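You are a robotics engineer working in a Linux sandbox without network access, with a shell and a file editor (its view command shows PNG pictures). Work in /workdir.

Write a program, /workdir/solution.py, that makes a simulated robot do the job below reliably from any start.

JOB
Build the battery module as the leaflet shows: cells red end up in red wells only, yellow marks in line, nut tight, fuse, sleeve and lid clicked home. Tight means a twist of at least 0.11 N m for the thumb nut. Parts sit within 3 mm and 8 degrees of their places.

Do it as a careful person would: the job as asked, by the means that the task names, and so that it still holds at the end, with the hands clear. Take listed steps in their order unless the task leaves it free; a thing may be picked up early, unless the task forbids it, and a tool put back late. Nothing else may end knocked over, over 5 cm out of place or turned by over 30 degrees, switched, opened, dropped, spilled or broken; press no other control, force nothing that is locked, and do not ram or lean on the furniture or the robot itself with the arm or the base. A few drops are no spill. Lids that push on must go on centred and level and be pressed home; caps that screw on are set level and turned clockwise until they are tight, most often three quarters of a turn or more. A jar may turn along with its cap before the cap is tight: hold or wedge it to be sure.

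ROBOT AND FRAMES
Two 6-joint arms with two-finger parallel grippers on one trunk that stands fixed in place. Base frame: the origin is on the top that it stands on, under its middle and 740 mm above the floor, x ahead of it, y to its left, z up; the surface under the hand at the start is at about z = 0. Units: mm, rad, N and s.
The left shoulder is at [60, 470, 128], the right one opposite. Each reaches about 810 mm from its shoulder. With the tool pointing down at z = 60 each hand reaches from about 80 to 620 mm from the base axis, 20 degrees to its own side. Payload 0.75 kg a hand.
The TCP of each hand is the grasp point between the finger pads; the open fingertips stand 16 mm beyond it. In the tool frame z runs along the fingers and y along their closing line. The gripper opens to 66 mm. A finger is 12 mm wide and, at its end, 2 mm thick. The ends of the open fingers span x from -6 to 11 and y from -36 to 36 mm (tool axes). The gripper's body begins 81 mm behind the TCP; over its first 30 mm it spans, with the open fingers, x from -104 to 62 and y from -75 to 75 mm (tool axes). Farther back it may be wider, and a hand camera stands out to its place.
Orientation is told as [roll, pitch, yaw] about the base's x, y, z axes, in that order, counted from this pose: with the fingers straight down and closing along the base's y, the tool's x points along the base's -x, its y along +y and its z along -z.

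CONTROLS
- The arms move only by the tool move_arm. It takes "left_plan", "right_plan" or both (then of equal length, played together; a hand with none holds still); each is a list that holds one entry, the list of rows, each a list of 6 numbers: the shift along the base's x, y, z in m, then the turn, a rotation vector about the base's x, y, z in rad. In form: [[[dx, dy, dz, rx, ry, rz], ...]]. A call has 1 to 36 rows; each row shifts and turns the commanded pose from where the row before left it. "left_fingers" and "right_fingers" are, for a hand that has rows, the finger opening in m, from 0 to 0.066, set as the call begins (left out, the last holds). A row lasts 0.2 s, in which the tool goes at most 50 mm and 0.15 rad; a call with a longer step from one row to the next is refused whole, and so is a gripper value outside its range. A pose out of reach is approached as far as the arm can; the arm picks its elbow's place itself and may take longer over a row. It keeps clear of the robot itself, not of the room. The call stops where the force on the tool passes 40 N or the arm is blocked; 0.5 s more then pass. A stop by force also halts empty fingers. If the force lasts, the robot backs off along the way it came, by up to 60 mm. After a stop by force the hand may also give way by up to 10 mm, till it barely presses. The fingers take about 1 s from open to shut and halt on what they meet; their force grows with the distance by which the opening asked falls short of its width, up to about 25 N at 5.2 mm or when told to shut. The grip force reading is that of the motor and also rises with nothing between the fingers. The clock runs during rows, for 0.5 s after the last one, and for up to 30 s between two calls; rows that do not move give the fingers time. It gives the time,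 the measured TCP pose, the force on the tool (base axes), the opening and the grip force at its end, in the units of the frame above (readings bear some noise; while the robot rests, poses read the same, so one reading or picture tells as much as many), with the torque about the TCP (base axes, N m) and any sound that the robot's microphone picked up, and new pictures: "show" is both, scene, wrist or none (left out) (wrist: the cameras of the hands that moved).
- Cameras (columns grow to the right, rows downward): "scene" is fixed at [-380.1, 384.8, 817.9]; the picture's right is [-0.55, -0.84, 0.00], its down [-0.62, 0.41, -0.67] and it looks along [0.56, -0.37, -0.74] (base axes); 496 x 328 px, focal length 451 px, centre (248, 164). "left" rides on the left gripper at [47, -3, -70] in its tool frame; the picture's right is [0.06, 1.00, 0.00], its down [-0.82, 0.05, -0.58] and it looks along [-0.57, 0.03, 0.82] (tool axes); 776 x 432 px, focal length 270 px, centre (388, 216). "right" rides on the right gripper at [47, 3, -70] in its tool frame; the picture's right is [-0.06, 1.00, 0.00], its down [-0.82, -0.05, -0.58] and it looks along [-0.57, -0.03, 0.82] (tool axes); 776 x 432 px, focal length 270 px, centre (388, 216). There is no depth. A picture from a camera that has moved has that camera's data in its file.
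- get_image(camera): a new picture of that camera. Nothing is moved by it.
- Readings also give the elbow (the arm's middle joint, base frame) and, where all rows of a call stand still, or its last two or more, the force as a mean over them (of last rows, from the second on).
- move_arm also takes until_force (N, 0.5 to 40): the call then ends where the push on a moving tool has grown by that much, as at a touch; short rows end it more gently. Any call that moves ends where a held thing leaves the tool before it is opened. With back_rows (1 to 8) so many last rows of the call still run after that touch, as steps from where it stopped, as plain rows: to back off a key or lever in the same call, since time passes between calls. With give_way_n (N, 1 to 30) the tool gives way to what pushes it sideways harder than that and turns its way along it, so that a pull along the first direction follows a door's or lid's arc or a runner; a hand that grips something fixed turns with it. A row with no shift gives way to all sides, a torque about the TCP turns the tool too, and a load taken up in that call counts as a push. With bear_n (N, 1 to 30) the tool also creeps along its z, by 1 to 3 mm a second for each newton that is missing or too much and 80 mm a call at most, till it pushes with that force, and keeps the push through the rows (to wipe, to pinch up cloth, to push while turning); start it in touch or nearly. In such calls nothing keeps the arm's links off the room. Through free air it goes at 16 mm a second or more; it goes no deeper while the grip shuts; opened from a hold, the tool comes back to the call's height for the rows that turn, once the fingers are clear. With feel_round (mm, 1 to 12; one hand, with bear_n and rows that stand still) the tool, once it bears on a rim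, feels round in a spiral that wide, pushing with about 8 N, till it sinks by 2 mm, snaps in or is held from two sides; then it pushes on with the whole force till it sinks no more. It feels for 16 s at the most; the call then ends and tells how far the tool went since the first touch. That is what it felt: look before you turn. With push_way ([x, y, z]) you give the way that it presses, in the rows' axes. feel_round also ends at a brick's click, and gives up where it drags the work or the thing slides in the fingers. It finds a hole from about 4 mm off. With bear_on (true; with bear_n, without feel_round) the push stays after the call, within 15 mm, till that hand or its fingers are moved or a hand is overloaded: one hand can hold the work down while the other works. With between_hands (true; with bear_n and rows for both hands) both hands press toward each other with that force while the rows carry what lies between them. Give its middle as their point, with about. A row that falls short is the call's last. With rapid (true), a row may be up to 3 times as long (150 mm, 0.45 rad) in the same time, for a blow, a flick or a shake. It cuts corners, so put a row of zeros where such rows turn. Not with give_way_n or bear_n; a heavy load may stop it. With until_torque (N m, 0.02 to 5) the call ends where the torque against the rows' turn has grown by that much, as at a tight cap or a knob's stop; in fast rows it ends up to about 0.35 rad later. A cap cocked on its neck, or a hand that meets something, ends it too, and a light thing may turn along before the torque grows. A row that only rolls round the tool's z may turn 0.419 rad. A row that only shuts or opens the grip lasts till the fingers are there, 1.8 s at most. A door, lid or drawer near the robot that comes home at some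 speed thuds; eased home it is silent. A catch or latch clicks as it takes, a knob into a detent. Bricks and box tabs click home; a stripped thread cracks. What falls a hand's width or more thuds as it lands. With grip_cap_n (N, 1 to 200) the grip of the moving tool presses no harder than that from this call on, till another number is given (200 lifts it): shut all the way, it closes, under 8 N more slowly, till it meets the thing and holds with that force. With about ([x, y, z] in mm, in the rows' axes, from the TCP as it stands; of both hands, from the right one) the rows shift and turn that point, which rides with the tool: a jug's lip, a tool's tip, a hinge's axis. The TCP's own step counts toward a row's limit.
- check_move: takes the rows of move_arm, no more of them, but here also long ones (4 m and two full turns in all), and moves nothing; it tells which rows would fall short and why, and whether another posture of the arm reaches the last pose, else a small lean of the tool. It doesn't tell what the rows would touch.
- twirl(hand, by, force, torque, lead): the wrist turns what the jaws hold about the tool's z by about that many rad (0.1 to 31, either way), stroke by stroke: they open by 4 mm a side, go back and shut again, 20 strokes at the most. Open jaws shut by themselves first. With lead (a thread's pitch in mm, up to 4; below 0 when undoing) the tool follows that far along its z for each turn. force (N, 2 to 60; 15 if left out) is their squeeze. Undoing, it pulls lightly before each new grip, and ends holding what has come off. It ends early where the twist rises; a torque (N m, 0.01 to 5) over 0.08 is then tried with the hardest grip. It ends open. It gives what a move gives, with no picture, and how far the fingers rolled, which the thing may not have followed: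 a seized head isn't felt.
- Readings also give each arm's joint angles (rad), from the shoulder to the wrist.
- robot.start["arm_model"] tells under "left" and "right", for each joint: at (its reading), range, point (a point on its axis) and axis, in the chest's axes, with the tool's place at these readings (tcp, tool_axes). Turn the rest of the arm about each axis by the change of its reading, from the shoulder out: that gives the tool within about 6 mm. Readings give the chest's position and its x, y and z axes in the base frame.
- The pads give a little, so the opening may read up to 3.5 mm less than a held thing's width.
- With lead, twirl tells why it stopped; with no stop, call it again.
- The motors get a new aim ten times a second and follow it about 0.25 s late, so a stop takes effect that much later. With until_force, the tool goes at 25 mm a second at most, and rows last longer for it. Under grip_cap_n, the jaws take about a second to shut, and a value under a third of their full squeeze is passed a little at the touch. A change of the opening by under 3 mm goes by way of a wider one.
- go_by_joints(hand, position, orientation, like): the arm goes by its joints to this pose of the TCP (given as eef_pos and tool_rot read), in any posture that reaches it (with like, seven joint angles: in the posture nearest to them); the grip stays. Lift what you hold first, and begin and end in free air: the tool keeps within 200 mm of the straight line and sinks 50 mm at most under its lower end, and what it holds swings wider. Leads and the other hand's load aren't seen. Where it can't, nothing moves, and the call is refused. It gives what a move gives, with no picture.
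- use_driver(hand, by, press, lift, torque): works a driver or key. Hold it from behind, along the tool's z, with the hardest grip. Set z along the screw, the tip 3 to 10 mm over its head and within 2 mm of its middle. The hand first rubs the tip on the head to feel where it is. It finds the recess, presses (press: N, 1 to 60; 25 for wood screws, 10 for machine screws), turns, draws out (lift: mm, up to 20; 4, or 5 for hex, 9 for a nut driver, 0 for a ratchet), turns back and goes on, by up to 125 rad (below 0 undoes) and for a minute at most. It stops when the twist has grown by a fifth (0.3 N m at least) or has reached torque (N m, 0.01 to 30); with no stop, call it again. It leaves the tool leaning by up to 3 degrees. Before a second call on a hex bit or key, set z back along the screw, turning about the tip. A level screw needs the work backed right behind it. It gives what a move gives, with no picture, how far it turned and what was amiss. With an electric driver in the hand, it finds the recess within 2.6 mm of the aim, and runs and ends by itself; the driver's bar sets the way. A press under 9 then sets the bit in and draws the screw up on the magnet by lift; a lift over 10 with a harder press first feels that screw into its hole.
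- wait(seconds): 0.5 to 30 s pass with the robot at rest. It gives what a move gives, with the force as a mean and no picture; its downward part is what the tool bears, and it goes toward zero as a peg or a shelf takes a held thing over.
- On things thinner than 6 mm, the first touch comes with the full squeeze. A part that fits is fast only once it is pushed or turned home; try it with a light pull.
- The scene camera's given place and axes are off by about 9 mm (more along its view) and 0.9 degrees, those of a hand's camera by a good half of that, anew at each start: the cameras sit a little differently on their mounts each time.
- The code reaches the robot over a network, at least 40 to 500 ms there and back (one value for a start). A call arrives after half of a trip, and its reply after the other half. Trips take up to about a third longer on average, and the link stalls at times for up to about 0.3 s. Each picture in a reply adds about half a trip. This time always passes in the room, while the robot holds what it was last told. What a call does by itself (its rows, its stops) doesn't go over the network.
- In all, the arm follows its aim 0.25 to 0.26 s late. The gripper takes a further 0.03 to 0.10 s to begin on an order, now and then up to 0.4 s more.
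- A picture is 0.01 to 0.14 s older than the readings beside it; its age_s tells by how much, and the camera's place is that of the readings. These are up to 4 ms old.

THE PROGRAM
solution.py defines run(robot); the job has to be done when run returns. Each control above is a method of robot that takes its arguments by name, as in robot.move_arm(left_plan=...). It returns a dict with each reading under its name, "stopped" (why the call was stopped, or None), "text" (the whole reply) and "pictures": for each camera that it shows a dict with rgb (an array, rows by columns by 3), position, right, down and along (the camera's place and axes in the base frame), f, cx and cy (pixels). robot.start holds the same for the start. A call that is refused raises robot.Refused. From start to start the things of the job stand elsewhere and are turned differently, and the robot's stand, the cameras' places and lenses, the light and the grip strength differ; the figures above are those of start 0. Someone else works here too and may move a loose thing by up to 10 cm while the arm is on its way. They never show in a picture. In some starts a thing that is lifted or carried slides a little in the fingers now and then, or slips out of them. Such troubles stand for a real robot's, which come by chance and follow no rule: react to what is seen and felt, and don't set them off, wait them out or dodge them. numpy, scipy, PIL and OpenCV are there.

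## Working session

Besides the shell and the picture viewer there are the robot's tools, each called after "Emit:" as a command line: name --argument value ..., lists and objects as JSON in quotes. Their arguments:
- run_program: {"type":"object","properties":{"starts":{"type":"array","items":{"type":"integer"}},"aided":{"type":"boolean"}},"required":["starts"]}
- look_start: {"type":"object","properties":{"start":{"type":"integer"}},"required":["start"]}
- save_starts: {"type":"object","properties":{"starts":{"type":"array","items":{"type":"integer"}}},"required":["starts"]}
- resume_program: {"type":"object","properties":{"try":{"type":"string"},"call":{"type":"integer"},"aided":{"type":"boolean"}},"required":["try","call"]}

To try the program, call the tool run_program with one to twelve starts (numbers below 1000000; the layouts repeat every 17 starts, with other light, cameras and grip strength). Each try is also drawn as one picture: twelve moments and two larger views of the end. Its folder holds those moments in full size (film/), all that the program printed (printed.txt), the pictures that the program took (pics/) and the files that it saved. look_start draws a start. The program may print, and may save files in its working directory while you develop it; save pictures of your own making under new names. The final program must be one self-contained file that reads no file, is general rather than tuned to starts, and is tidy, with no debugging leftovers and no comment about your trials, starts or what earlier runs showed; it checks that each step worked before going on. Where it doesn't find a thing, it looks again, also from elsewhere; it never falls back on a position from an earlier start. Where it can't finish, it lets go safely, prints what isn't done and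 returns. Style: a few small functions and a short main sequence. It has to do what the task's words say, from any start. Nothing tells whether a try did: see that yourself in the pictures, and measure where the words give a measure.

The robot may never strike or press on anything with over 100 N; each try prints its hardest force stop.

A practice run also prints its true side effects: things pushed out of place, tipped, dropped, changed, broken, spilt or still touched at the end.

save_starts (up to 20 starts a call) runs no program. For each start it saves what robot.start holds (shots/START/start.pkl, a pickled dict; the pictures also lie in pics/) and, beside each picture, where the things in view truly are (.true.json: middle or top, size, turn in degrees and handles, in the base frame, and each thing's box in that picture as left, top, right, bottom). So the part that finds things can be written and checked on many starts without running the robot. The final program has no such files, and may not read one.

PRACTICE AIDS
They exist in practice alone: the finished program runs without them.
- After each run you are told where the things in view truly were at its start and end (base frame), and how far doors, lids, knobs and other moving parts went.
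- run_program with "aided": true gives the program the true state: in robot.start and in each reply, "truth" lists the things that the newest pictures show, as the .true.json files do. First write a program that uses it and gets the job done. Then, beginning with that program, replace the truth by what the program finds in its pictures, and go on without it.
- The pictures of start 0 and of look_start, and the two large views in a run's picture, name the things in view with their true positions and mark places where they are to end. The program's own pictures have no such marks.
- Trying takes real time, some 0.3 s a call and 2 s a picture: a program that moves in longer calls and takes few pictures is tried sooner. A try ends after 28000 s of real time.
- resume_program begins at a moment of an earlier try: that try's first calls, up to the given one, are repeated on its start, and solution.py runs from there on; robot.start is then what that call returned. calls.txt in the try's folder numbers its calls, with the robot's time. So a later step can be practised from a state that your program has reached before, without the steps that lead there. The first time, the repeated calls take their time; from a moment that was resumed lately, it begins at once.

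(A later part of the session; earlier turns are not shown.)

Emit:
run_program --starts '[23,29,31,32,35,36,38,34,37,39,41,45]' --aided true

```text
start 23: the program ran to its end; ended at 1453 s after 826 calls; force stops 0; side effects: none; picture: runs/027_start23/film.png
truly, at the start (base frame, mm): battery cell middle [159.0, 250.0, 35.0], turned 174.0 degrees; battery cell middle [267.0, 267.0, 43.0], turned -109.0 degrees; battery cell middle [333.0, 297.0, 43.0], turned -109.0 degrees; battery cell middle [251.0, 220.0, 43.0], turned -109.0 degrees; battery cell middle [300.0, 203.0, 43.0], turned -109.0 degrees; battery cell middle [391.0, -28.0, 35.0], turned 128.0 degrees; battery cell middle [316.0, 250.0, 43.0], turned -109.0 degrees; link plate middle [130.0, -77.0, 25.0], turned -97.0 degrees; contact pillar middle [251.0, -114.0, 8.0], turned -150.0 degrees; contact pillar middle [482.0, -241.0, 8.0], turned -123.0 degrees; control board middle [173.0, -303.0, 8.0], turned -90.0 degrees; thumb nut middle [202.0, -443.0, 10.0], turned -24.0 degrees; pink fuse middle [339.0, -419.0, 12.0], turned -128.0 degrees; module sleeve middle [440.0, -110.0, 68.0], turned -99.0 degrees; module lid middle [410.0, -332.0, 8.0], turned -53.0 degrees; cell board middle [284.0, 235.0, 11.0], turned -109.0 degrees
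truly, at the end (base frame, mm): module sleeve middle [285.0, 0.0, 93.0], turned -91.0 degrees; module lid middle [285.0, 0.0, 161.0], turned 89.0 degrees; parts board middle [260.0, -295.0, 8.0], turned -90.0 degrees; cell board middle [279.0, 239.0, 11.0], turned -109.0 degrees; ring binder middle [660.0, -600.0, 159.0], turned -88.0 degrees; pencil middle [693.0, -444.0, 89.0], turned -29.0 degrees; pen middle [696.0, -475.0, 75.0], turned 29.0 degrees

start 29: the program ran to its end; ended at 1090 s after 695 calls; force stops 0; side effects: none; picture: runs/027_start29/film.png
truly, at the start (base frame, mm): battery cell middle [90.0, 172.0, 35.0], turned 30.0 degrees; battery cell middle [261.0, 236.0, 43.0], turned -86.0 degrees; battery cell middle [309.0, 289.0, 43.0], turned -86.0 degrees; battery cell middle [264.0, 186.0, 43.0], turned -86.0 degrees; battery cell middle [316.0, 189.0, 43.0], turned -86.0 degrees; battery cell middle [182.0, 37.0, 35.0], turned -109.0 degrees; battery cell middle [312.0, 239.0, 43.0], turned -86.0 degrees; link plate middle [143.0, -220.0, 25.0], turned 71.0 degrees; contact pillar middle [475.0, -173.0, 8.0], turned 43.0 degrees; contact pillar middle [301.0, -146.0, 8.0], turned 146.0 degrees; control board middle [453.0, -367.0, 18.0], turned 66.0 degrees; thumb nut middle [372.0, -494.0, 10.0], turned -107.0 degrees; pink fuse middle [161.0, -313.0, 12.0], turned -12.0 degrees; module sleeve middle [384.0, -196.0, 68.0], turned 8.0 degrees; module lid middle [402.0, -361.0, 8.0], turned -98.0 degrees; module foot middle [281.0, -50.0, 31.0], turned -90.0 degrees
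truly, at the end (base frame, mm): module sleeve middle [285.0, -50.0, 93.0], turned -90.0 degrees; module lid middle [285.0, -50.0, 161.0], turned -91.0 degrees; parts board middle [260.0, -345.0, 8.0], turned -90.0 degrees; cell board middle [285.0, 217.0, 11.0], turned -85.0 degrees; ring binder middle [660.0, -650.0, 159.0], turned -88.0 degrees; pencil middle [693.0, -494.0, 89.0], turned -29.0 degrees; pen middle [696.0, -525.0, 75.0], turned 29.0 degrees

start 31: the program ran to its end; ended at 1321 s after 712 calls; force stops 0; side effects: none; picture: runs/027_start31/film.png
truly, at the start (base frame, mm): battery cell middle [135.0, 316.0, 35.0], turned -58.0 degrees; battery cell middle [128.0, 146.0, 35.0], turned -27.0 degrees; battery cell middle [400.0, 241.0, 43.0], turned -109.0 degrees; battery cell middle [318.0, 163.0, 43.0], turned -109.0 degrees; battery cell middle [367.0, 146.0, 43.0], turned -109.0 degrees; battery cell middle [194.0, -140.0, 35.0], turned 56.0 degrees; battery cell middle [384.0, 194.0, 43.0], turned -109.0 degrees; link plate middle [396.0, -75.0, 25.0], turned -83.0 degrees; contact pillar middle [185.0, -184.0, 8.0], turned -169.0 degrees; control board middle [585.0, -278.0, 16.0], turned 55.0 degrees; thumb nut middle [411.0, -366.0, 10.0], turned 83.0 degrees; pink fuse middle [309.0, -192.0, 12.0], turned -37.0 degrees; module sleeve middle [382.0, -238.0, 68.0], turned -85.0 degrees; module lid middle [584.0, -343.0, 8.0], turned 8.0 degrees; module foot middle [281.0, -50.0, 31.0], turned -90.0 degrees; cell board middle [351.0, 178.0, 11.0], turned -109.0 degrees
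truly, at the end (base frame, mm): module sleeve middle [285.0, -50.0, 93.0], turned -89.0 degrees; module lid middle [285.0, -50.0, 161.0], turned 89.0 degrees; parts board middle [260.0, -345.0, 8.0], turned -90.0 degrees; cell board middle [344.0, 183.0, 11.0], turned -109.0 degrees; ring binder middle [660.0, -650.0, 159.0], turned -88.0 degrees; pencil middle [693.0, -494.0, 89.0], turned -29.0 degrees; pen middle [696.0, -525.0, 75.0], turned 29.0 degrees

start 32: the program ran to its end; ended at 1297 s after 795 calls; force stops 0; side effects: none; picture: runs/027_start32/film.png
truly, at the start (base frame, mm): battery cell middle [132.0, 272.0, 35.0], turned -57.0 degrees; battery cell middle [314.0, 390.0, 43.0], turned -88.0 degrees; battery cell middle [364.0, 442.0, 43.0], turned -88.0 degrees; battery cell middle [316.0, 340.0, 43.0], turned -88.0 degrees; battery cell middle [368.0, 342.0, 43.0], turned -88.0 degrees; battery cell middle [153.0, 154.0, 35.0], turned -39.0 degrees; battery cell middle [366.0, 392.0, 43.0], turned -88.0 degrees; link plate middle [277.0, -38.0, 25.0], turned -16.0 degrees; contact pillar middle [351.0, 23.0, 8.0], turned 172.0 degrees; control board middle [314.0, -254.0, 12.0], turned -163.0 degrees; thumb nut middle [189.0, -250.0, 18.0], turned -38.0 degrees; pink fuse middle [364.0, -43.0, 12.0], turned -153.0 degrees; module sleeve middle [460.0, -32.0, 68.0], turned -50.0 degrees; module lid middle [462.0, -197.0, 8.0], turned -118.0 degrees; cell board middle [341.0, 366.0, 11.0], turned -88.0 degrees; ring binder middle [660.0, -500.0, 159.0], turned -88.0 degrees
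truly, at the end (base frame, mm): module sleeve middle [285.0, 101.0, 94.0], turned -90.0 degrees; module lid middle [285.0, 101.0, 162.0], turned -90.0 degrees; cell board middle [336.0, 367.0, 11.0], turned -87.0 degrees; leaflet middle [518.0, 272.0, 133.0], turned -93.0 degrees; parts board middle [217.0, -198.0, 8.0], turned -80.0 degrees; ring binder middle [660.0, -500.0, 159.0], turned -88.0 degrees; module foot middle [281.0, 100.0, 31.0], turned -89.0 degrees; pencil middle [693.0, -344.0, 89.0], turned -29.0 degrees; pen middle [696.0, -375.0, 75.0], turned 29.0 degrees

start 35: the program ran to its end; ended at 1353 s after 792 calls; force stops 0; side effects: none; picture: runs/027_start35/film.png
truly, at the start (base frame, mm): battery cell middle [152.0, 289.0, 35.0], turned 97.0 degrees; battery cell middle [106.0, 194.0, 35.0], turned -45.0 degrees; battery cell middle [365.0, 301.0, 43.0], turned -100.0 degrees; battery cell middle [296.0, 211.0, 43.0], turned -100.0 degrees; battery cell middle [348.0, 202.0, 43.0], turned -100.0 degrees; battery cell middle [127.0, -5.0, 35.0], turned -151.0 degrees; battery cell middle [356.0, 251.0, 43.0], turned -100.0 degrees; link plate middle [238.0, -84.0, 25.0], turned -3.0 degrees; contact pillar middle [223.0, -166.0, 16.0], turned 155.0 degrees; contact pillar middle [152.0, 41.0, 8.0], turned -97.0 degrees; control board middle [375.0, -239.0, 23.0], turned -49.0 degrees; thumb nut middle [226.0, -370.0, 10.0], turned -26.0 degrees; pink fuse middle [308.0, -259.0, 6.0], turned 147.0 degrees; module sleeve middle [386.0, -95.0, 68.0], turned -88.0 degrees; module lid middle [381.0, -242.0, 8.0], turned -49.0 degrees; module foot middle [281.0, 50.0, 31.0], turned -90.0 degrees
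truly, at the end (base frame, mm): module sleeve middle [285.0, 50.0, 93.0], turned -89.0 degrees; module lid middle [285.0, 50.0, 161.0], turned 79.0 degrees; cell board middle [323.0, 234.0, 11.0], turned -99.0 degrees; parts board middle [224.0, -237.0, 8.0], turned -78.0 degrees; ring binder middle [660.0, -550.0, 159.0], turned -88.0 degrees; pencil middle [693.0, -394.0, 89.0], turned -29.0 degrees; leaflet middle [585.0, 172.0, 133.0], turned -101.0 degrees; pen middle [696.0, -425.0, 75.0], turned 29.0 degrees

start 36: the program ran to its end; ended at 1339 s after 835 calls; force stops 0; side effects: none; picture: runs/027_start36/film.png
truly, at the start (base frame, mm): battery cell middle [174.0, 366.0, 35.0], turned -21.0 degrees; battery cell middle [298.0, 312.0, 43.0], turned -95.0 degrees; battery cell middle [354.0, 356.0, 43.0], turned -95.0 degrees; battery cell middle [127.0, 243.0, 35.0], turned 123.0 degrees; battery cell middle [345.0, 257.0, 43.0], turned -95.0 degrees; battery cell middle [189.0, 33.0, 35.0], turned 134.0 degrees; battery cell middle [349.0, 307.0, 43.0], turned -95.0 degrees; link plate middle [166.0, 154.0, 25.0], turned 106.0 degrees; control board middle [488.0, -248.0, 16.0], turned -145.0 degrees; thumb nut middle [92.0, -16.0, 10.0], turned -157.0 degrees; pink fuse middle [362.0, -301.0, 12.0], turned -164.0 degrees; module sleeve middle [373.0, -83.0, 68.0], turned -70.0 degrees; module lid middle [441.0, -206.0, 8.0], turned -75.0 degrees; module foot middle [281.0, 50.0, 31.0], turned -90.0 degrees; cell board middle [321.0, 284.0, 11.0], turned -95.0 degrees; parts board middle [187.0, -227.0, 8.0], turned -109.0 degrees
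truly, at the end (base frame, mm): module sleeve middle [285.0, 50.0, 93.0], turned -91.0 degrees; module lid middle [285.0, 50.0, 161.0], turned -91.0 degrees; cell board middle [316.0, 287.0, 11.0], turned -94.0 degrees; parts board middle [187.0, -227.0, 8.0], turned -109.0 degrees; ring binder middle [660.0, -550.0, 159.0], turned -88.0 degrees; leaflet middle [602.0, 201.0, 133.0], turned -98.0 degrees; pencil middle [693.0, -394.0, 89.0], turned -29.0 degrees; pen middle [696.0, -425.0, 75.0], turned 29.0 degrees

start 38: the program ran to its end; ended at 1472 s after 846 calls; force stops 0; side effects: none; picture: runs/027_start38/film.png
truly, at the start (base frame, mm): battery cell middle [114.0, 324.0, 35.0], turned 66.0 degrees; battery cell middle [345.0, 283.0, 43.0], turned -110.0 degrees; battery cell middle [411.0, 312.0, 43.0], turned -110.0 degrees; battery cell middle [328.0, 236.0, 43.0], turned -110.0 degrees; battery cell middle [377.0, 218.0, 43.0], turned -110.0 degrees; battery cell middle [178.0, 83.0, 35.0], turned 96.0 degrees; battery cell middle [394.0, 265.0, 43.0], turned -110.0 degrees; link plate middle [248.0, -146.0, 25.0], turned -2.0 degrees; contact pillar middle [368.0, -396.0, 8.0], turned 122.0 degrees; control board middle [486.0, -256.0, 23.0], turned -48.0 degrees; thumb nut middle [163.0, 12.0, 10.0], turned -96.0 degrees; module sleeve middle [407.0, -108.0, 68.0], turned -7.0 degrees; module lid middle [494.0, -255.0, 8.0], turned -146.0 degrees; module foot middle [281.0, 0.0, 31.0], turned -90.0 degrees; cell board middle [361.0, 250.0, 11.0], turned -110.0 degrees; parts board middle [260.0, -295.0, 8.0], turned -90.0 degrees
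truly, at the end (base frame, mm): link plate middle [285.0, -1.0, 110.0], turned -90.0 degrees; control board middle [285.0, 0.0, 122.0], turned -90.0 degrees; thumb nut middle [285.0, -1.0, 133.0], turned -132.0 degrees; pink fuse middle [285.0, -27.0, 135.0], turned -91.0 degrees; module sleeve middle [285.0, 1.0, 93.0], turned -90.0 degrees; module lid middle [285.0, 1.0, 161.0], turned -90.0 degrees; parts board middle [260.0, -295.0, 8.0], turned -90.0 degrees; cell board middle [357.0, 254.0, 11.0], turned -108.0 degrees; ring binder middle [660.0, -600.0, 159.0], turned -88.0 degrees; pencil middle [693.0, -444.0, 89.0], turned -29.0 degrees; pen middle [696.0, -475.0, 75.0], turned 29.0 degrees

start 34: the program ran to its end; ended at 1318 s after 758 calls; force stops 0; side effects: none; picture: runs/027_start34/film.png
truly, at the start (base frame, mm): battery cell middle [82.0, 242.0, 35.0], turned -32.0 degrees; battery cell middle [245.0, 208.0, 43.0], turned -58.0 degrees; battery cell middle [263.0, 278.0, 43.0], turned -58.0 degrees; battery cell middle [272.0, 166.0, 43.0], turned -58.0 degrees; battery cell middle [316.0, 193.0, 43.0], turned -58.0 degrees; battery cell middle [105.0, 27.0, 35.0], turned -120.0 degrees; battery cell middle [289.0, 236.0, 43.0], turned -58.0 degrees; link plate middle [76.0, -181.0, 25.0], turned 12.0 degrees; contact pillar middle [343.0, 54.0, 8.0], turned 147.0 degrees; control board middle [304.0, -422.0, 8.0], turned -164.0 degrees; thumb nut middle [119.0, -331.0, 10.0], turned 142.0 degrees; pink fuse middle [443.0, -184.0, 12.0], turned -112.0 degrees; module sleeve middle [329.0, -214.0, 68.0], turned -82.0 degrees; module lid middle [388.0, -405.0, 8.0], turned 49.0 degrees; module foot middle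 [231.0, -50.0, 31.0], turned -90.0 degrees; leaflet middle [543.0, 77.0, 133.0], turned -81.0 degrees
truly, at the end (base frame, mm): module sleeve middle [235.0, -50.0, 93.0], turned -90.0 degrees; module lid middle [235.0, -50.0, 161.0], turned 90.0 degrees; parts board middle [210.0, -345.0, 8.0], turned -90.0 degrees; cell board middle [275.0, 205.0, 11.0], turned -58.0 degrees; ring binder middle [610.0, -650.0, 159.0], turned -88.0 degrees; pencil middle [643.0, -494.0, 89.0], turned -29.0 degrees; pen middle [646.0, -525.0, 75.0], turned 29.0 degrees; marker pen middle [673.0, -493.0, 72.0], turned 17.0 degrees; pen middle [669.0, -538.0, 75.0], turned 91.0 degrees; pen pot middle [670.0, -510.0, 49.0], turned -90.0 degrees; pen middle [695.0, -496.0, 75.0], turned -152.0 degrees; pencil middle [698.0, -526.0, 89.0], turned 150.0 degrees

start 37: the program ran to its end; ended at 1188 s after 771 calls; force stops 0; side effects: none; picture: runs/027_start37/film.png
truly, at the start (base frame, mm): battery cell middle [60.0, 288.0, 35.0], turned 179.0 degrees; battery cell middle [247.0, 250.0, 43.0], turned -77.0 degrees; battery cell middle [287.0, 311.0, 43.0], turned -77.0 degrees; battery cell middle [258.0, 202.0, 43.0], turned -77.0 degrees; battery cell middle [309.0, 213.0, 43.0], turned -77.0 degrees; battery cell middle [146.0, -65.0, 35.0], turned -111.0 degrees; battery cell middle [298.0, 262.0, 43.0], turned -77.0 degrees; link plate middle [28.0, 137.0, 25.0], turned 65.0 degrees; control board middle [205.0, -362.0, 16.0], turned 2.0 degrees; thumb nut middle [440.0, -373.0, 10.0], turned 86.0 degrees; module sleeve middle [429.0, -134.0, 68.0], turned 166.0 degrees; module lid middle [416.0, -249.0, 8.0], turned -89.0 degrees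; ring binder middle [610.0, -600.0, 159.0], turned -88.0 degrees; pencil middle [643.0, -444.0, 89.0], turned -29.0 degrees; pen middle [646.0, -475.0, 75.0], turned 29.0 degrees; pen middle [669.0, -488.0, 75.0], turned 91.0 degrees
truly, at the end (base frame, mm): module sleeve middle [235.0, 0.0, 93.0], turned -91.0 degrees; module lid middle [235.0, 0.0, 161.0], turned -90.0 degrees; parts board middle [224.0, -264.0, 8.0], turned -89.0 degrees; cell board middle [274.0, 235.0, 11.0], turned -76.0 degrees; ring binder middle [610.0, -600.0, 159.0], turned -88.0 degrees; pencil middle [643.0, -444.0, 89.0], turned -29.0 degrees; pen middle [646.0, -475.0, 75.0], turned 29.0 degrees; leaflet middle [542.0, 166.0, 133.0], turned -93.0 degrees; pen middle [669.0, -488.0, 75.0], turned 91.0 degrees; marker pen middle [673.0, -443.0, 72.0], turned 17.0 degrees; pen pot middle [671.0, -460.0, 49.0], turned -90.0 degrees; pencil middle [698.0, -475.0, 89.0], turned 150.0 degrees; pen middle [695.0, -446.0, 75.0], turned -152.0 degrees

start 39: the program ran to its end; ended at 1285 s after 814 calls; force stops 0; side effects: none; picture: runs/027_start39/film.png
truly, at the start (base frame, mm): battery cell middle [216.0, 130.0, 35.0], turned -114.0 degrees; battery cell middle [295.0, 60.0, 43.0], turned -86.0 degrees; battery cell middle [344.0, 114.0, 43.0], turned -86.0 degrees; battery cell middle [72.0, -85.0, 35.0], turned -143.0 degrees; battery cell middle [351.0, 14.0, 43.0], turned -86.0 degrees; battery cell middle [71.0, -221.0, 35.0], turned -19.0 degrees; battery cell middle [347.0, 64.0, 43.0], turned -86.0 degrees; link plate middle [161.0, -285.0, 25.0], turned 83.0 degrees; contact pillar middle [424.0, -153.0, 8.0], turned 123.0 degrees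; contact pillar middle [332.0, -167.0, 8.0], turned 138.0 degrees; control board middle [443.0, -425.0, 18.0], turned -110.0 degrees; thumb nut middle [192.0, -589.0, 10.0], turned -119.0 degrees; pink fuse middle [375.0, -128.0, 12.0], turned -150.0 degrees; module sleeve middle [376.0, -316.0, 68.0], turned -97.0 degrees; module lid middle [493.0, -441.0, 8.0], turned 84.0 degrees; cell board middle [323.0, 37.0, 11.0], turned -86.0 degrees
truly, at the end (base frame, mm): module sleeve middle [235.0, -150.0, 93.0], turned -87.0 degrees; module lid middle [235.0, -150.0, 161.0], turned 91.0 degrees; parts board middle [210.0, -445.0, 8.0], turned -90.0 degrees; module foot middle [231.0, -150.0, 31.0], turned -90.0 degrees; pencil middle [643.0, -594.0, 89.0], turned -29.0 degrees; pen middle [646.0, -625.0, 75.0], turned 29.0 degrees; ring binder middle [610.0, -750.0, 159.0], turned -88.0 degrees; marker pen middle [673.0, -593.0, 72.0], turned 17.0 degrees

start 41: the program ran to its end; ended at 1283 s after 751 calls; force stops 0; side effects: none; picture: runs/027_start41/film.png
truly, at the start (base frame, mm): battery cell middle [194.0, 124.0, 35.0], turned 136.0 degrees; battery cell middle [336.0, 191.0, 43.0], turned -106.0 degrees; battery cell middle [400.0, 224.0, 43.0], turned -106.0 degrees; battery cell middle [322.0, 143.0, 43.0], turned -106.0 degrees; battery cell middle [372.0, 128.0, 43.0], turned -106.0 degrees; battery cell middle [228.0, 14.0, 35.0], turned -132.0 degrees; battery cell middle [386.0, 176.0, 43.0], turned -106.0 degrees; link plate middle [47.0, -123.0, 25.0], turned 21.0 degrees; contact pillar middle [141.0, -50.0, 8.0], turned 127.0 degrees; contact pillar middle [392.0, -238.0, 8.0], turned -38.0 degrees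; control board middle [307.0, -549.0, 8.0], turned 168.0 degrees; thumb nut middle [176.0, -114.0, 10.0], turned -40.0 degrees; pink fuse middle [218.0, -465.0, 20.0], turned -174.0 degrees; module sleeve middle [305.0, -240.0, 68.0], turned 77.0 degrees; module lid middle [455.0, -425.0, 8.0], turned -150.0 degrees; cell board middle [354.0, 159.0, 11.0], turned -106.0 degrees
truly, at the end (base frame, mm): module sleeve middle [286.0, -100.0, 93.0], turned -90.0 degrees; module lid middle [286.0, -100.0, 161.0], turned -91.0 degrees; parts board middle [245.0, -430.0, 8.0], turned -82.0 degrees; cell board middle [351.0, 164.0, 11.0], turned -106.0 degrees; module foot middle [281.0, -100.0, 31.0], turned -90.0 degrees; pencil middle [693.0, -544.0, 89.0], turned -29.0 degrees; ring binder middle [660.0, -700.0, 159.0], turned -88.0 degrees; pen middle [696.0, -575.0, 75.0], turned 29.0 degrees

start 45: the program ran to its end; ended at 1255 s after 712 calls; force stops 0; side effects: none; picture: runs/027_start45/film.png
truly, at the start (base frame, mm): battery cell middle [108.0, 156.0, 35.0], turned -46.0 degrees; battery cell middle [171.0, 224.0, 35.0], turned -43.0 degrees; battery cell middle [334.0, 236.0, 43.0], turned -74.0 degrees; battery cell middle [312.0, 125.0, 43.0], turned -74.0 degrees; battery cell middle [361.0, 140.0, 43.0], turned -74.0 degrees; battery cell middle [247.0, -166.0, 35.0], turned -145.0 degrees; battery cell middle [348.0, 188.0, 43.0], turned -74.0 degrees; link plate middle [119.0, -216.0, 25.0], turned -22.0 degrees; contact pillar middle [107.0, -33.0, 8.0], turned -152.0 degrees; control board middle [231.0, -478.0, 13.0], turned 55.0 degrees; pink fuse middle [317.0, -177.0, 12.0], turned 53.0 degrees;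 module sleeve middle [403.0, -180.0, 68.0], turned 14.0 degrees; module lid middle [511.0, -322.0, 8.0], turned -87.0 degrees; module foot middle [281.0, -50.0, 31.0], turned -90.0 degrees; cell board middle [330.0, 157.0, 11.0], turned -74.0 degrees; parts board middle [282.0, -370.0, 8.0], turned -92.0 degrees
truly, at the end (base frame, mm): module sleeve middle [285.0, -50.0, 93.0], turned -89.0 degrees; module lid middle [285.0, -50.0, 161.0], turned -91.0 degrees; parts board middle [282.0, -370.0, 8.0], turned -92.0 degrees; cell board middle [327.0, 160.0, 11.0], turned -73.0 degrees; ring binder middle [660.0, -650.0, 159.0], turned -88.0 degrees; pencil middle [693.0, -494.0, 89.0], turned -29.0 degrees; pen middle [696.0, -525.0, 75.0], turned 29.0 degrees
```

```bash
cd /workdir/dev; cat brief.sh; cat notes.sh; ./brief.sh 027 2>&1 | cut -c1-220 | head -120
```

```text
#!/bin/bash
# brief.sh RUN : troubles, relays and repeated taps per start
for d in /workdir/runs/$1_start*; do echo "--- ${d##*/}"; awk '/^== step/{st=$3; n=0} /^   level/{n++; if(n>1+(st==13)) printf "[%s tap%d %s]", st, n, $2} /^TROUBLE/{printf "\n  s%s %s", st, substr($0,9,75)} /RELAY/{printf "\n  s%s RELAY %s %s %s", st, $2,$3,$6} END{print ""}' $d/notes.txt | head -n ${2:-14}; done
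#!/bin/bash
# notes.sh RUN FROM_PATTERN [lines] [keep]
awk "/$2/,0" /workdir/runs/$1/notes.txt | sed 's/  */ /g' | cut -c1-${W:-150} | awk -v K=${4:-2} '{ if ($3==last && $1 ~ /^[0-9]+$/ && $0 !~ /heard|stopped/) {g[n++]=$0} else { if(n>K) print "   ...(" n-K ")"; for(i=(n>K?n-K:0);i<n;i++)print g[i]; n=0; print}; last=$3 }' | head -n ${3:-60}
--- 027_start23
[10 tap2 1.0]
  s11 RELAY 464 5.5 thumb
  s11 473 the thumb nut is not in the fingers
  s11 RELAY 473 5.6 thumb
  s11 475 the thumb nut is not where it was
  s11 574 stopped in row 34 (right hand): the torque grew by the amount asked; th
  s11 584 stopped in row 4 (right hand): the torque grew by the amount asked; the[13 tap3 122.0][13 tap4 112.6][13 tap5 119.4][13 tap6 120.1][13 tap7 129.0][13 tap8 127.5][13 tap9 124.2][13 tap10 122.8]
  s13 715 the sleeve does not go home
  s13 717 right hand out of reach, approached as far as the arm can[13 tap11 36.1][13 tap12 -0.6]
--- 027_start29

  s7 325 the link plate is not where it was
  s7 327 the link plate is the other way round
  s11 570 stopped in row 32 (right hand): the torque grew by the amount asked; th
--- 027_start31

  s11 557 stopped in row 33 (right hand): the torque grew by the amount asked; th
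  s12 569 the fuse is too close to something
  s12 RELAY 569 0.0 sleeve
--- 027_start32

  s10 RELAY 413 5.0 control
  s11 RELAY 477 6.1 thumb
  s11 479 the thumb nut is not where it was
  s11 RELAY 526 3.7 thumb
  s11 647 stopped in row 30 (left hand): the torque grew by the amount asked; the
--- 027_start34

  s2 152 the cell has slipped out
  s2 153 stopped in row 1 (left hand): the held thing left the tool; the command
  s11 514 the thumb nut is too close to something
  s11 515 right hand out of reach, approached as far as the arm can
  s11 516 right hand out of reach, approached as far as the arm can
  s11 RELAY 516 4.7 thumb
  s11 631 stopped in row 25 (right hand): the torque grew by the amount asked; th
--- 027_start35

  s7 332 the link plate is not seen in the fingers
  s11 RELAY 486 4.3 thumb
  s11 607 stopped in row 29 (left hand): the torque grew by the amount asked; the
  s12 RELAY 616 8.4 fuse
  s14 738 the lid is not in the fingers
  s14 747 the lid is not in the fingers
--- 027_start36

  s4 227 stopped in row 8 (left hand): the held thing left the tool; the command
  s8 RELAY 403 7.9 pillar
  s8 406 the pillar is not where it was
  s8 RELAY 406 8.3 pillar
  s8 408 the pillar is not where it was
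  s8 RELAY 408 8.3 pillar
  s11 RELAY 557 4.8 thumb
  s11 684 stopped in row 30 (left hand): the torque grew by the amount asked; the
--- 027_start37
[10 tap2 8.7][10 tap3 0.8]
  s11 593 stopped in row 29 (right hand): the torque grew by the amount asked; th
  s12 RELAY 603 6.0 fuse[13 tap3 97.2][13 tap4 36.0][13 tap5 0.1]
--- 027_start38
[5 tap2 18.0][9 tap2 0.9]
  s11 584 stopped in row 28 (left hand): the torque grew by the amount asked; the[13 tap3 121.5][13 tap4 133.5][13 tap5 141.0][13 tap6 152.7][13 tap7 146.2][13 tap8 151.9][13 tap9 145.9][13 tap10 136.0]
  s13 692 the sleeve does not go home[13 tap11 98.3][13 tap12 36.7][13 tap13 0.1]
--- 027_start39

  s11 530 stopped in row 31 (right hand): the torque grew by the amount asked; th[13 tap3 98.0][13 tap4 97.8][13 tap5 98.4][13 tap6 98.4][13 tap7 97.5][13 tap8 98.6][13 tap9 36.5][13 tap10 7.8][13 tap11 7.7][13 tap12 8.0
--- 027_start41

  s3 RELAY 178 3.8 cell
  s6 RELAY 309 10.8 cell[10 tap2 21.1][10 tap3 1.0]
  s11 624 stopped in row 31 (right hand): the torque grew by the amount asked; th
--- 027_start45

  s11 550 stopped in row 32 (right hand): the torque grew by the amount asked; th
  s12 RELAY 559 0.0 sleeve
```

```bash
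cd /workdir; wc -l src/*; cat src/90_building*; cat src/50_parts*
```

```text
  122 src/10_geometry.py
  122 src/20_solids.py
   46 src/25_shapes.py
  192 src/30_vision.py
  159 src/40_arm.py
   61 src/45_ways.py
   99 src/50_parts.py
   49 src/55_bench.py
  154 src/60_finding.py
  123 src/70_plan.py
  166 src/80_handling.py
  101 src/85_survey.py
  208 src/90_building.py
 1602 total


# ---------------------------------------------------------------- building

IN_VIEW = np.array([1.5, 1.5, 1, 6, 6, 8])
IN_MODULE = np.array([1.5, 1.5, 0.15, 2, 2, 30])
# offsets to try at a mouth: along x and y, and a turn
SEARCH = [(0, 0, 0)] * 2 + [(radius * np.cos(2.4 * k), radius * np.sin(2.4 * k), 0.025 * radius * np.sin(1.7 * k))
                            for k, radius in enumerate(np.linspace(0.5, 1.5, 8))]
PRESS, STROKE, TIGHT = 24, 2.3, 0.17


def observer(bench, arm, step):
    return bench.other(arm) if step.kind is SLEEVE else arm


def sight_module(bench, view, host=None, spread=IN_MODULE):
    """Finds the jig in the view, and then the host on it; what is built on them moves along."""
    for part in filter(None, (bench.built[0], host)):
        before = part.pose
        if part.kind is JIG:
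            part.pose = bench.jig
        sight(bench, view, part, IN_VIEW if part.kind is JIG else spread)
        for rider in bench.built[bench.built.index(part) + 1:]:
            rider.pose = part.pose @ inv(before) @ rider.pose


def watch(bench, arm):
    """Brings the arm's camera to where it sees the whole module from the side, with the sleeve's label."""
    cost, toward = effort(bench, bench.room(), arm, 66), heading((bench.jig - arm.shoulder)[:, 3])
    poses = [shift(*bench.jig[:2, 3]) @ turn_z(toward + aside * arm.side) @ shift(-distance, 0, 190) @ pointing(0, lean)
             for aside in (0.2, 0.4, 0, 0.6, -0.3) for distance in (215, 190) for lean in (0.95, 0.8)]
    travel(bench, arm, min(poses, key=lambda pose: cost(pose) + 5 * -pose[2, 2] + 3 * (pose[0, 2] < 0.1)), opening=66)


def take_aim(bench, arm, step, spread=IN_MODULE):
    """Looks at the held part and its place; gives the tool's point at which the part's lower end is there."""
    host, view = bench.host(step), observer(bench, arm, step).look()
    if not sight_load(bench, arm, view):
        raise Trouble(f'the {step.kind.name} is not seen in the fingers')
    sight_module(bench, view, host, spread)
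    lower_end = 2 * step.kind.middle * UP * (step.place[2, 2] < 0)
    return arm.tool[:3, 3] + carry(host.pose @ step.place, lower_end) - carry(arm.load.pose, lower_end)


def above(bench, arm, step, height, turn=0.0):
    """The tool's pose that has the held part so high above the mouth of its place."""
    return shift(z=step.entry + height) @ bench.host(step).pose @ step.place @ turn_z(turn) @ inv(arm.held)


def line_up(bench, arm, step, offset, turn):
    """Brings the held part square above the mouth of its place; gives the tool's point at the seat."""
    height = max((arm.tool - above(bench, arm, step, 0))[2, 3] - 4, 17)
    for _ in range(3):
        goal = above(bench, arm, step, height, turn)
        if arm.tool[:, 2] @ goal[:, 2] < np.cos(0.35):
            raise Trouble(f'the {step.kind.name} has swung round in the fingers')
        arm.follow(arm.line(arm.tool, goal, 5))
        seat = take_aim(bench, arm, step)
        if norm(between(arm.tool, above(bench, arm, step, height, turn))[3:]) < 0.035:
            break
    glide(arm, seat + offset + (step.entry + 6) * UP, 2.5 + height / 10)
    return take_aim(bench, arm, step, IN_MODULE / 4) + offset


def lower(arm, step, seat, stop):
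    """Lowers the held part to stop mm above its seat, or presses it till it clicks; tells whether it got there."""
    def level():
        return arm.tool[2, 3] - seat[2]

    clicks = arm.clicks
    glide(arm, seat + (step.entry - 4) * UP, 2.5, force=TOUCH + 4 * step.clicks)
    if level() < step.entry - 1.5 and arm.clicks == clicks:
        if step.kind is BOARD:
            glide(arm, seat + 3 * UP)
            if level() > 5:
                arm.wiggle(0.09)
        if step.clicks:
            glide(arm, seat - 7 * UP, 4, 0.5, PRESS)
        else:
            glide(arm, seat + stop * UP, *((7, 0.5) if step.kind is SLEEVE else (5, 0)), TOUCH + 4)
    return arm.clicks > clicks if step.clicks else level() < max(stop, 0) + 3.8


def insert(bench, arm, step, stop=-4.0):
    """Brings the held part into its place; where it catches, it is raised and tried a little to the side."""
    for x, y, turn in SEARCH:
        offset = np.array([x, y, 0]) * (2 if step.kind.middle > 30 else 1)
        if lower(arm, step, line_up(bench, arm, step, offset, turn), stop):
            return
        arm.push((8 + arm.upthrust / 2) * UP)
    raise Trouble(f'the {step.kind.name} does not go home')


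def is_tight(arm, friction):
    """Bears down on the nut, turns on in small steps and tells whether the twist rises well above what is asked."""
    glide(arm, arm.tool[:3, 3] - 3 * UP, 2, 0, TOUCH - 2)
    twists = []
    while len(twists) < 10 and arm.q[5] < 2.75:
        twists.append(arm.roll(inverse(arm.aim)[5] + 0.05) - friction)
        if sum(twists[-3:]) > 3 * TIGHT:
            return True
    return False


def wind_back(arm, point):
    """Takes a new hold on the nut with the tool at the point; gives the friction of the wrist as it turns back."""
    arm.grip(36)
    arm.steer(14 * UP, pace=7)
    friction = -arm.roll(-STROKE)
    if arm.tool[2, 2] > -np.cos(0.025):
        arm.anchor()
        arm.follow(arm.line(arm.tool, shift(*point + 14 * UP) @ pointing(heading(-arm.tool[:, 0])), 5))
    glide(arm, point, 5)
    arm.grip(0)
    return friction


def tighten(arm, point):
    """Screws the held nut down in strokes, lets go of it and tells whether it is tight."""
    frictions, tight = [], False
    ease(arm, 7)
    for _ in range(14):
        arm.roll(STROKE, until_torque=0.1)
        if arm.opening < 15:
            break
        tight = bool(frictions) and arm.q[5] < STROKE - 0.1 and is_tight(arm, np.mean(frictions))
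        if tight:
            arm.roll(arm.q[5] - 0.14)
            break
        frictions.append(wind_back(arm, point))
    let_go(arm)
    return tight


def bring_in(bench, arm, step):
    lift(bench, arm)
    travel(bench, arm, above(bench, arm, step, approach(step) - step.entry))
    if step.kind is SLEEVE:
        watch(bench, bench.other(arm))
        take_aim(bench, arm, SLEEVE_OVER_STACK)
        insert(bench, arm, SLEEVE_OVER_STACK, 36)
    take_aim(bench, arm, step)
    hand = carry(above(bench, arm, step, -step.entry), hand_points(arm.opening + 7))
    drop = bench.room(arm.load).overlap(hand, HAND_MARGINS) if step.kind is CELL else 0
    insert(bench, arm, step, drop if drop > 0 else -4)


def build_in(bench, plan):
    """Brings the held part to its place, fastens it and makes sure that it stays there."""
    arm, part, host = plan.arm, plan.part, bench.host(plan.step)
    step = plan.step._replace(place=inv(host.pose) @ plan.goal)
    if part.kind is not NUT or not part.covers(plan.goal[:3, 3]):
        bring_in(bench, arm, step)
    if part.kind is NUT:
        done = tighten(arm, carry(host.pose @ step.place, (TIP + 7) * UP))
        part.pose = host.pose @ step.place @ shift(z=-THREAD)
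    else:
        let_go(arm)
        view = observer(bench, arm, step).look()
        sight_module(bench, view)
        part.pose = host.pose @ step.place
        done = step.clicks or shows(bench, view, part) > -0.05
    bench.loose.remove(part)
    if not done:
        raise Trouble(f'the {part.kind.name} does not stay at its place')
    bench.built.append(part)


def carry_out(bench, plan):
    with bench.attempting(plan.part.pose @ plan.grip.pose, plan.goal @ plan.grip.pose):
        take_hold(bench, plan)
        if plan.step:
            build_in(bench, plan)
        else:
            lift(bench, plan.arm)
            put_down(bench, plan.arm, plan.goal)


def do_step(bench, step):
    count, last = len(bench.built), None
    for attempt in range(12):
        try:
            free_hands(bench)
            if bench.missing(step.kind) > 0:
                look_again(bench, step, attempt)
            if len(bench.built) == count:
                carry_out(bench, choose(bench, step))
        except Trouble as trouble:
            last = trouble
        if len(bench.built) > count:
            return
    raise last or Trouble(f'the {step.kind.name} cannot be brought to its place')


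def run(robot):
    bench = Bench(robot)
    try:
        survey(bench, find_bearings(bench))
        for step in STEPS:
            do_step(bench, step)
    except Trouble as trouble:
        left = [step.kind.name for step in STEPS[max(len(bench.built) - 2, 0):]]
        print(f'Not built in: {", ".join(left)} ({trouble}).')
    for arm in bench.arms:
        with contextlib.suppress(Trouble):
            free_hands(bench)
            park(bench, arm)

# ---------------------------------------------------------------- the parts and the leaflet's steps

Grip = collections.namedtuple('Grip', 'pose width opening')
# proof: the share of its edges that a picture has to show before a part is believed to be there
Kind = collections.namedtuple('Kind', 'name shape paint proof middle radius postures turns grips')
Step = collections.namedtuple('Step', 'kind host place entry clicks')


class Part:
    def __init__(self, kind, pose):
        self.kind, self.pose = kind, pose

    @property
    def solids(self):
        return placed(self.kind.shape, self.pose)

    @property
    def middle(self):
        return carry(self.pose, self.kind.middle * UP)

    @property
    def spins(self):
        """Whether a turn about the upright leaves it the same."""
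        return len(self.kind.turns) > 4 and abs(self.pose[2, 2]) > 0.9

    @property
    def holder(self):
        """A screen for the end of a standing cell that may be in a socket of the cell board."""
        return [Rod('finger', -9, 24, 45, self.middle[:2])] if self.kind is CELL and self.spins else []

    def covers(self, point):
        x, y, z = carry(inv(self.pose), point)
        return np.hypot(x, y) < self.kind.radius + 3 and abs(z - self.kind.middle) < self.kind.middle + 3


def solids_near(parts, point):
    """The solids of those parts that may hide the point or stand behind it."""
    return [solid for part in parts if norm((part.middle - point)[:2]) < 70 + 2 * part.kind.radius
            for solid in part.solids]


def overturned(height):
    return shift(z=height) @ turn_x(np.pi)


def turns(count, height=None):
    """The poses in which a part is the same as before: turned and, with its height given, overturned."""
    return [turn_z(angle) @ end for angle in around(count) for end in ends(height)]


def ends(height):
    return [np.eye(4)] + ([overturned(height)] if height else [])


def grips(point, depth, width, spare, yaws, leans, height=None):
    """Holds on a point of a part, with the fingertips so deep beyond it; yaws and leans in degrees."""
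    return [Grip(end @ shift(*point) @ pointing(*np.radians(angles)) @ shift(z=depth - TIP), width, width + spare)
            for angles in itertools.product(yaws, leans) for end in ends(height)]


def tilted(tilts, rolls=(0,)):
    return [turn_z(yaw) @ turn_y(np.radians(tilt)) @ turn_z(np.radians(roll))
            for yaw, tilt, roll in itertools.product(around(12), tilts, rolls)]


# ways in which a part may rest, each with the mrad by which it may be tilted further
UPRIGHT, EITHER_END, TURNED = ([np.eye(4)], 15), (ends(1), 15), (tilted([0]), 15)
LYING, PROPPED, ASLANT = (tilted([90]), 15), (tilted([0]), 250), (tilted([25, 65, 115, 155]), 250)

ANY_YAW, LEANS, ANY_LEAN = range(0, 360, 15), (0, 15, -15, 30, -30, 45), (0, 15, -15, 30, -30, 45, -45, 60, -60, 85, -85)
JIG = Kind('jig', JIG_SHAPE, 'steel', 0.4, 14, 50, [], turns(1), [])
FOOT = Kind('foot', FOOT_SHAPE, 'red', 0.4, 20, 43, [], turns(1), [])
CELL = Kind('cell', CELL_SHAPE, 'teal', 0.4, 35, 11, [EITHER_END, LYING], turns(24),
            grips((0, 0, 62), 8, 21, 16, ANY_YAW, ANY_LEAN, 70))
PLATE = Kind('link plate', PLATE_SHAPE, 'white', 0.5, 12, 38, [TURNED], turns(1), grips((0, 0, 25), 7, 14, 14, (0, 180), LEANS))
PILLAR = Kind('pillar', PILLAR_SHAPE, 'brass', 0.6, 8, 6, [UPRIGHT, LYING], turns(24, 16),
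              grips((0, 0, 11), 6, 12, 14, ANY_YAW, ANY_LEAN, 16))
BOARD = Kind('control board', BOARD_SHAPE, 'green', 0.3, 8, 32, [PROPPED], turns(1), grips((0, 0, 5), 4, 55, 11, (90, 270), LEANS))
NUT = Kind('thumb nut', NUT_SHAPE, 'black', 0.65, 13, 12, [UPRIGHT, (tilted([75, 180]), 100)], turns(24),
           grips((0, 0, 14), 4, 25, 14, ANY_YAW, ANY_LEAN + (135, -135)))
FUSE = Kind('fuse', FUSE_SHAPE, 'pink', 0.5, 12, 7, [TURNED, (tilted([90], (0, 90)), 15)], turns(2),
            grips((0, 0, 19), 7, 12, 16, (0, 180), ANY_LEAN) + grips((0, 0, 19), 7, 14, 14, (90, 270), ANY_LEAN))
SLEEVE = Kind('sleeve', SLEEVE_SHAPE, 'black', 0.4, 67, 43, [TURNED, LYING], turns(1),
              [grip._replace(pose=turn @ grip.pose) for turn in turns(24)
               for grip in grips((0, 41.5, 125), 10, 3, 16, (0, 180), LEANS)])
LID = Kind('lid', LID_SHAPE, 'slate', 0.5, 9, 43, [TURNED], turns(2), grips((0, 0, 11), 5, 8, 14, (90, 270), LEANS[:4]))

STEPS = [*[Step(CELL, FOOT, shift(x, y, 25) @ (np.eye(4) if paint == 'red' else overturned(70)), 28, False)
           for x, y, paint in WELLS],
         Step(PLATE, FOOT, shift(z=85), 10, False),
         *[Step(PILLAR, PLATE, shift(*pin, 14), 27, False) for pin in PINS],
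         Step(BOARD, PLATE, shift(z=30), 20, False),
         Step(NUT, BOARD, shift(z=8 + THREAD), 6, False),
         Step(FUSE, BOARD, shift(0, SOCKET, 8), 7, True),
         Step(SLEEVE, FOOT, shift(z=26), 7, True),
         Step(LID, SLEEVE, shift(z=128), 7, True)]
SLEEVE_OVER_STACK = Step(SLEEVE, PLATE, shift(z=-59), 97, False)
```

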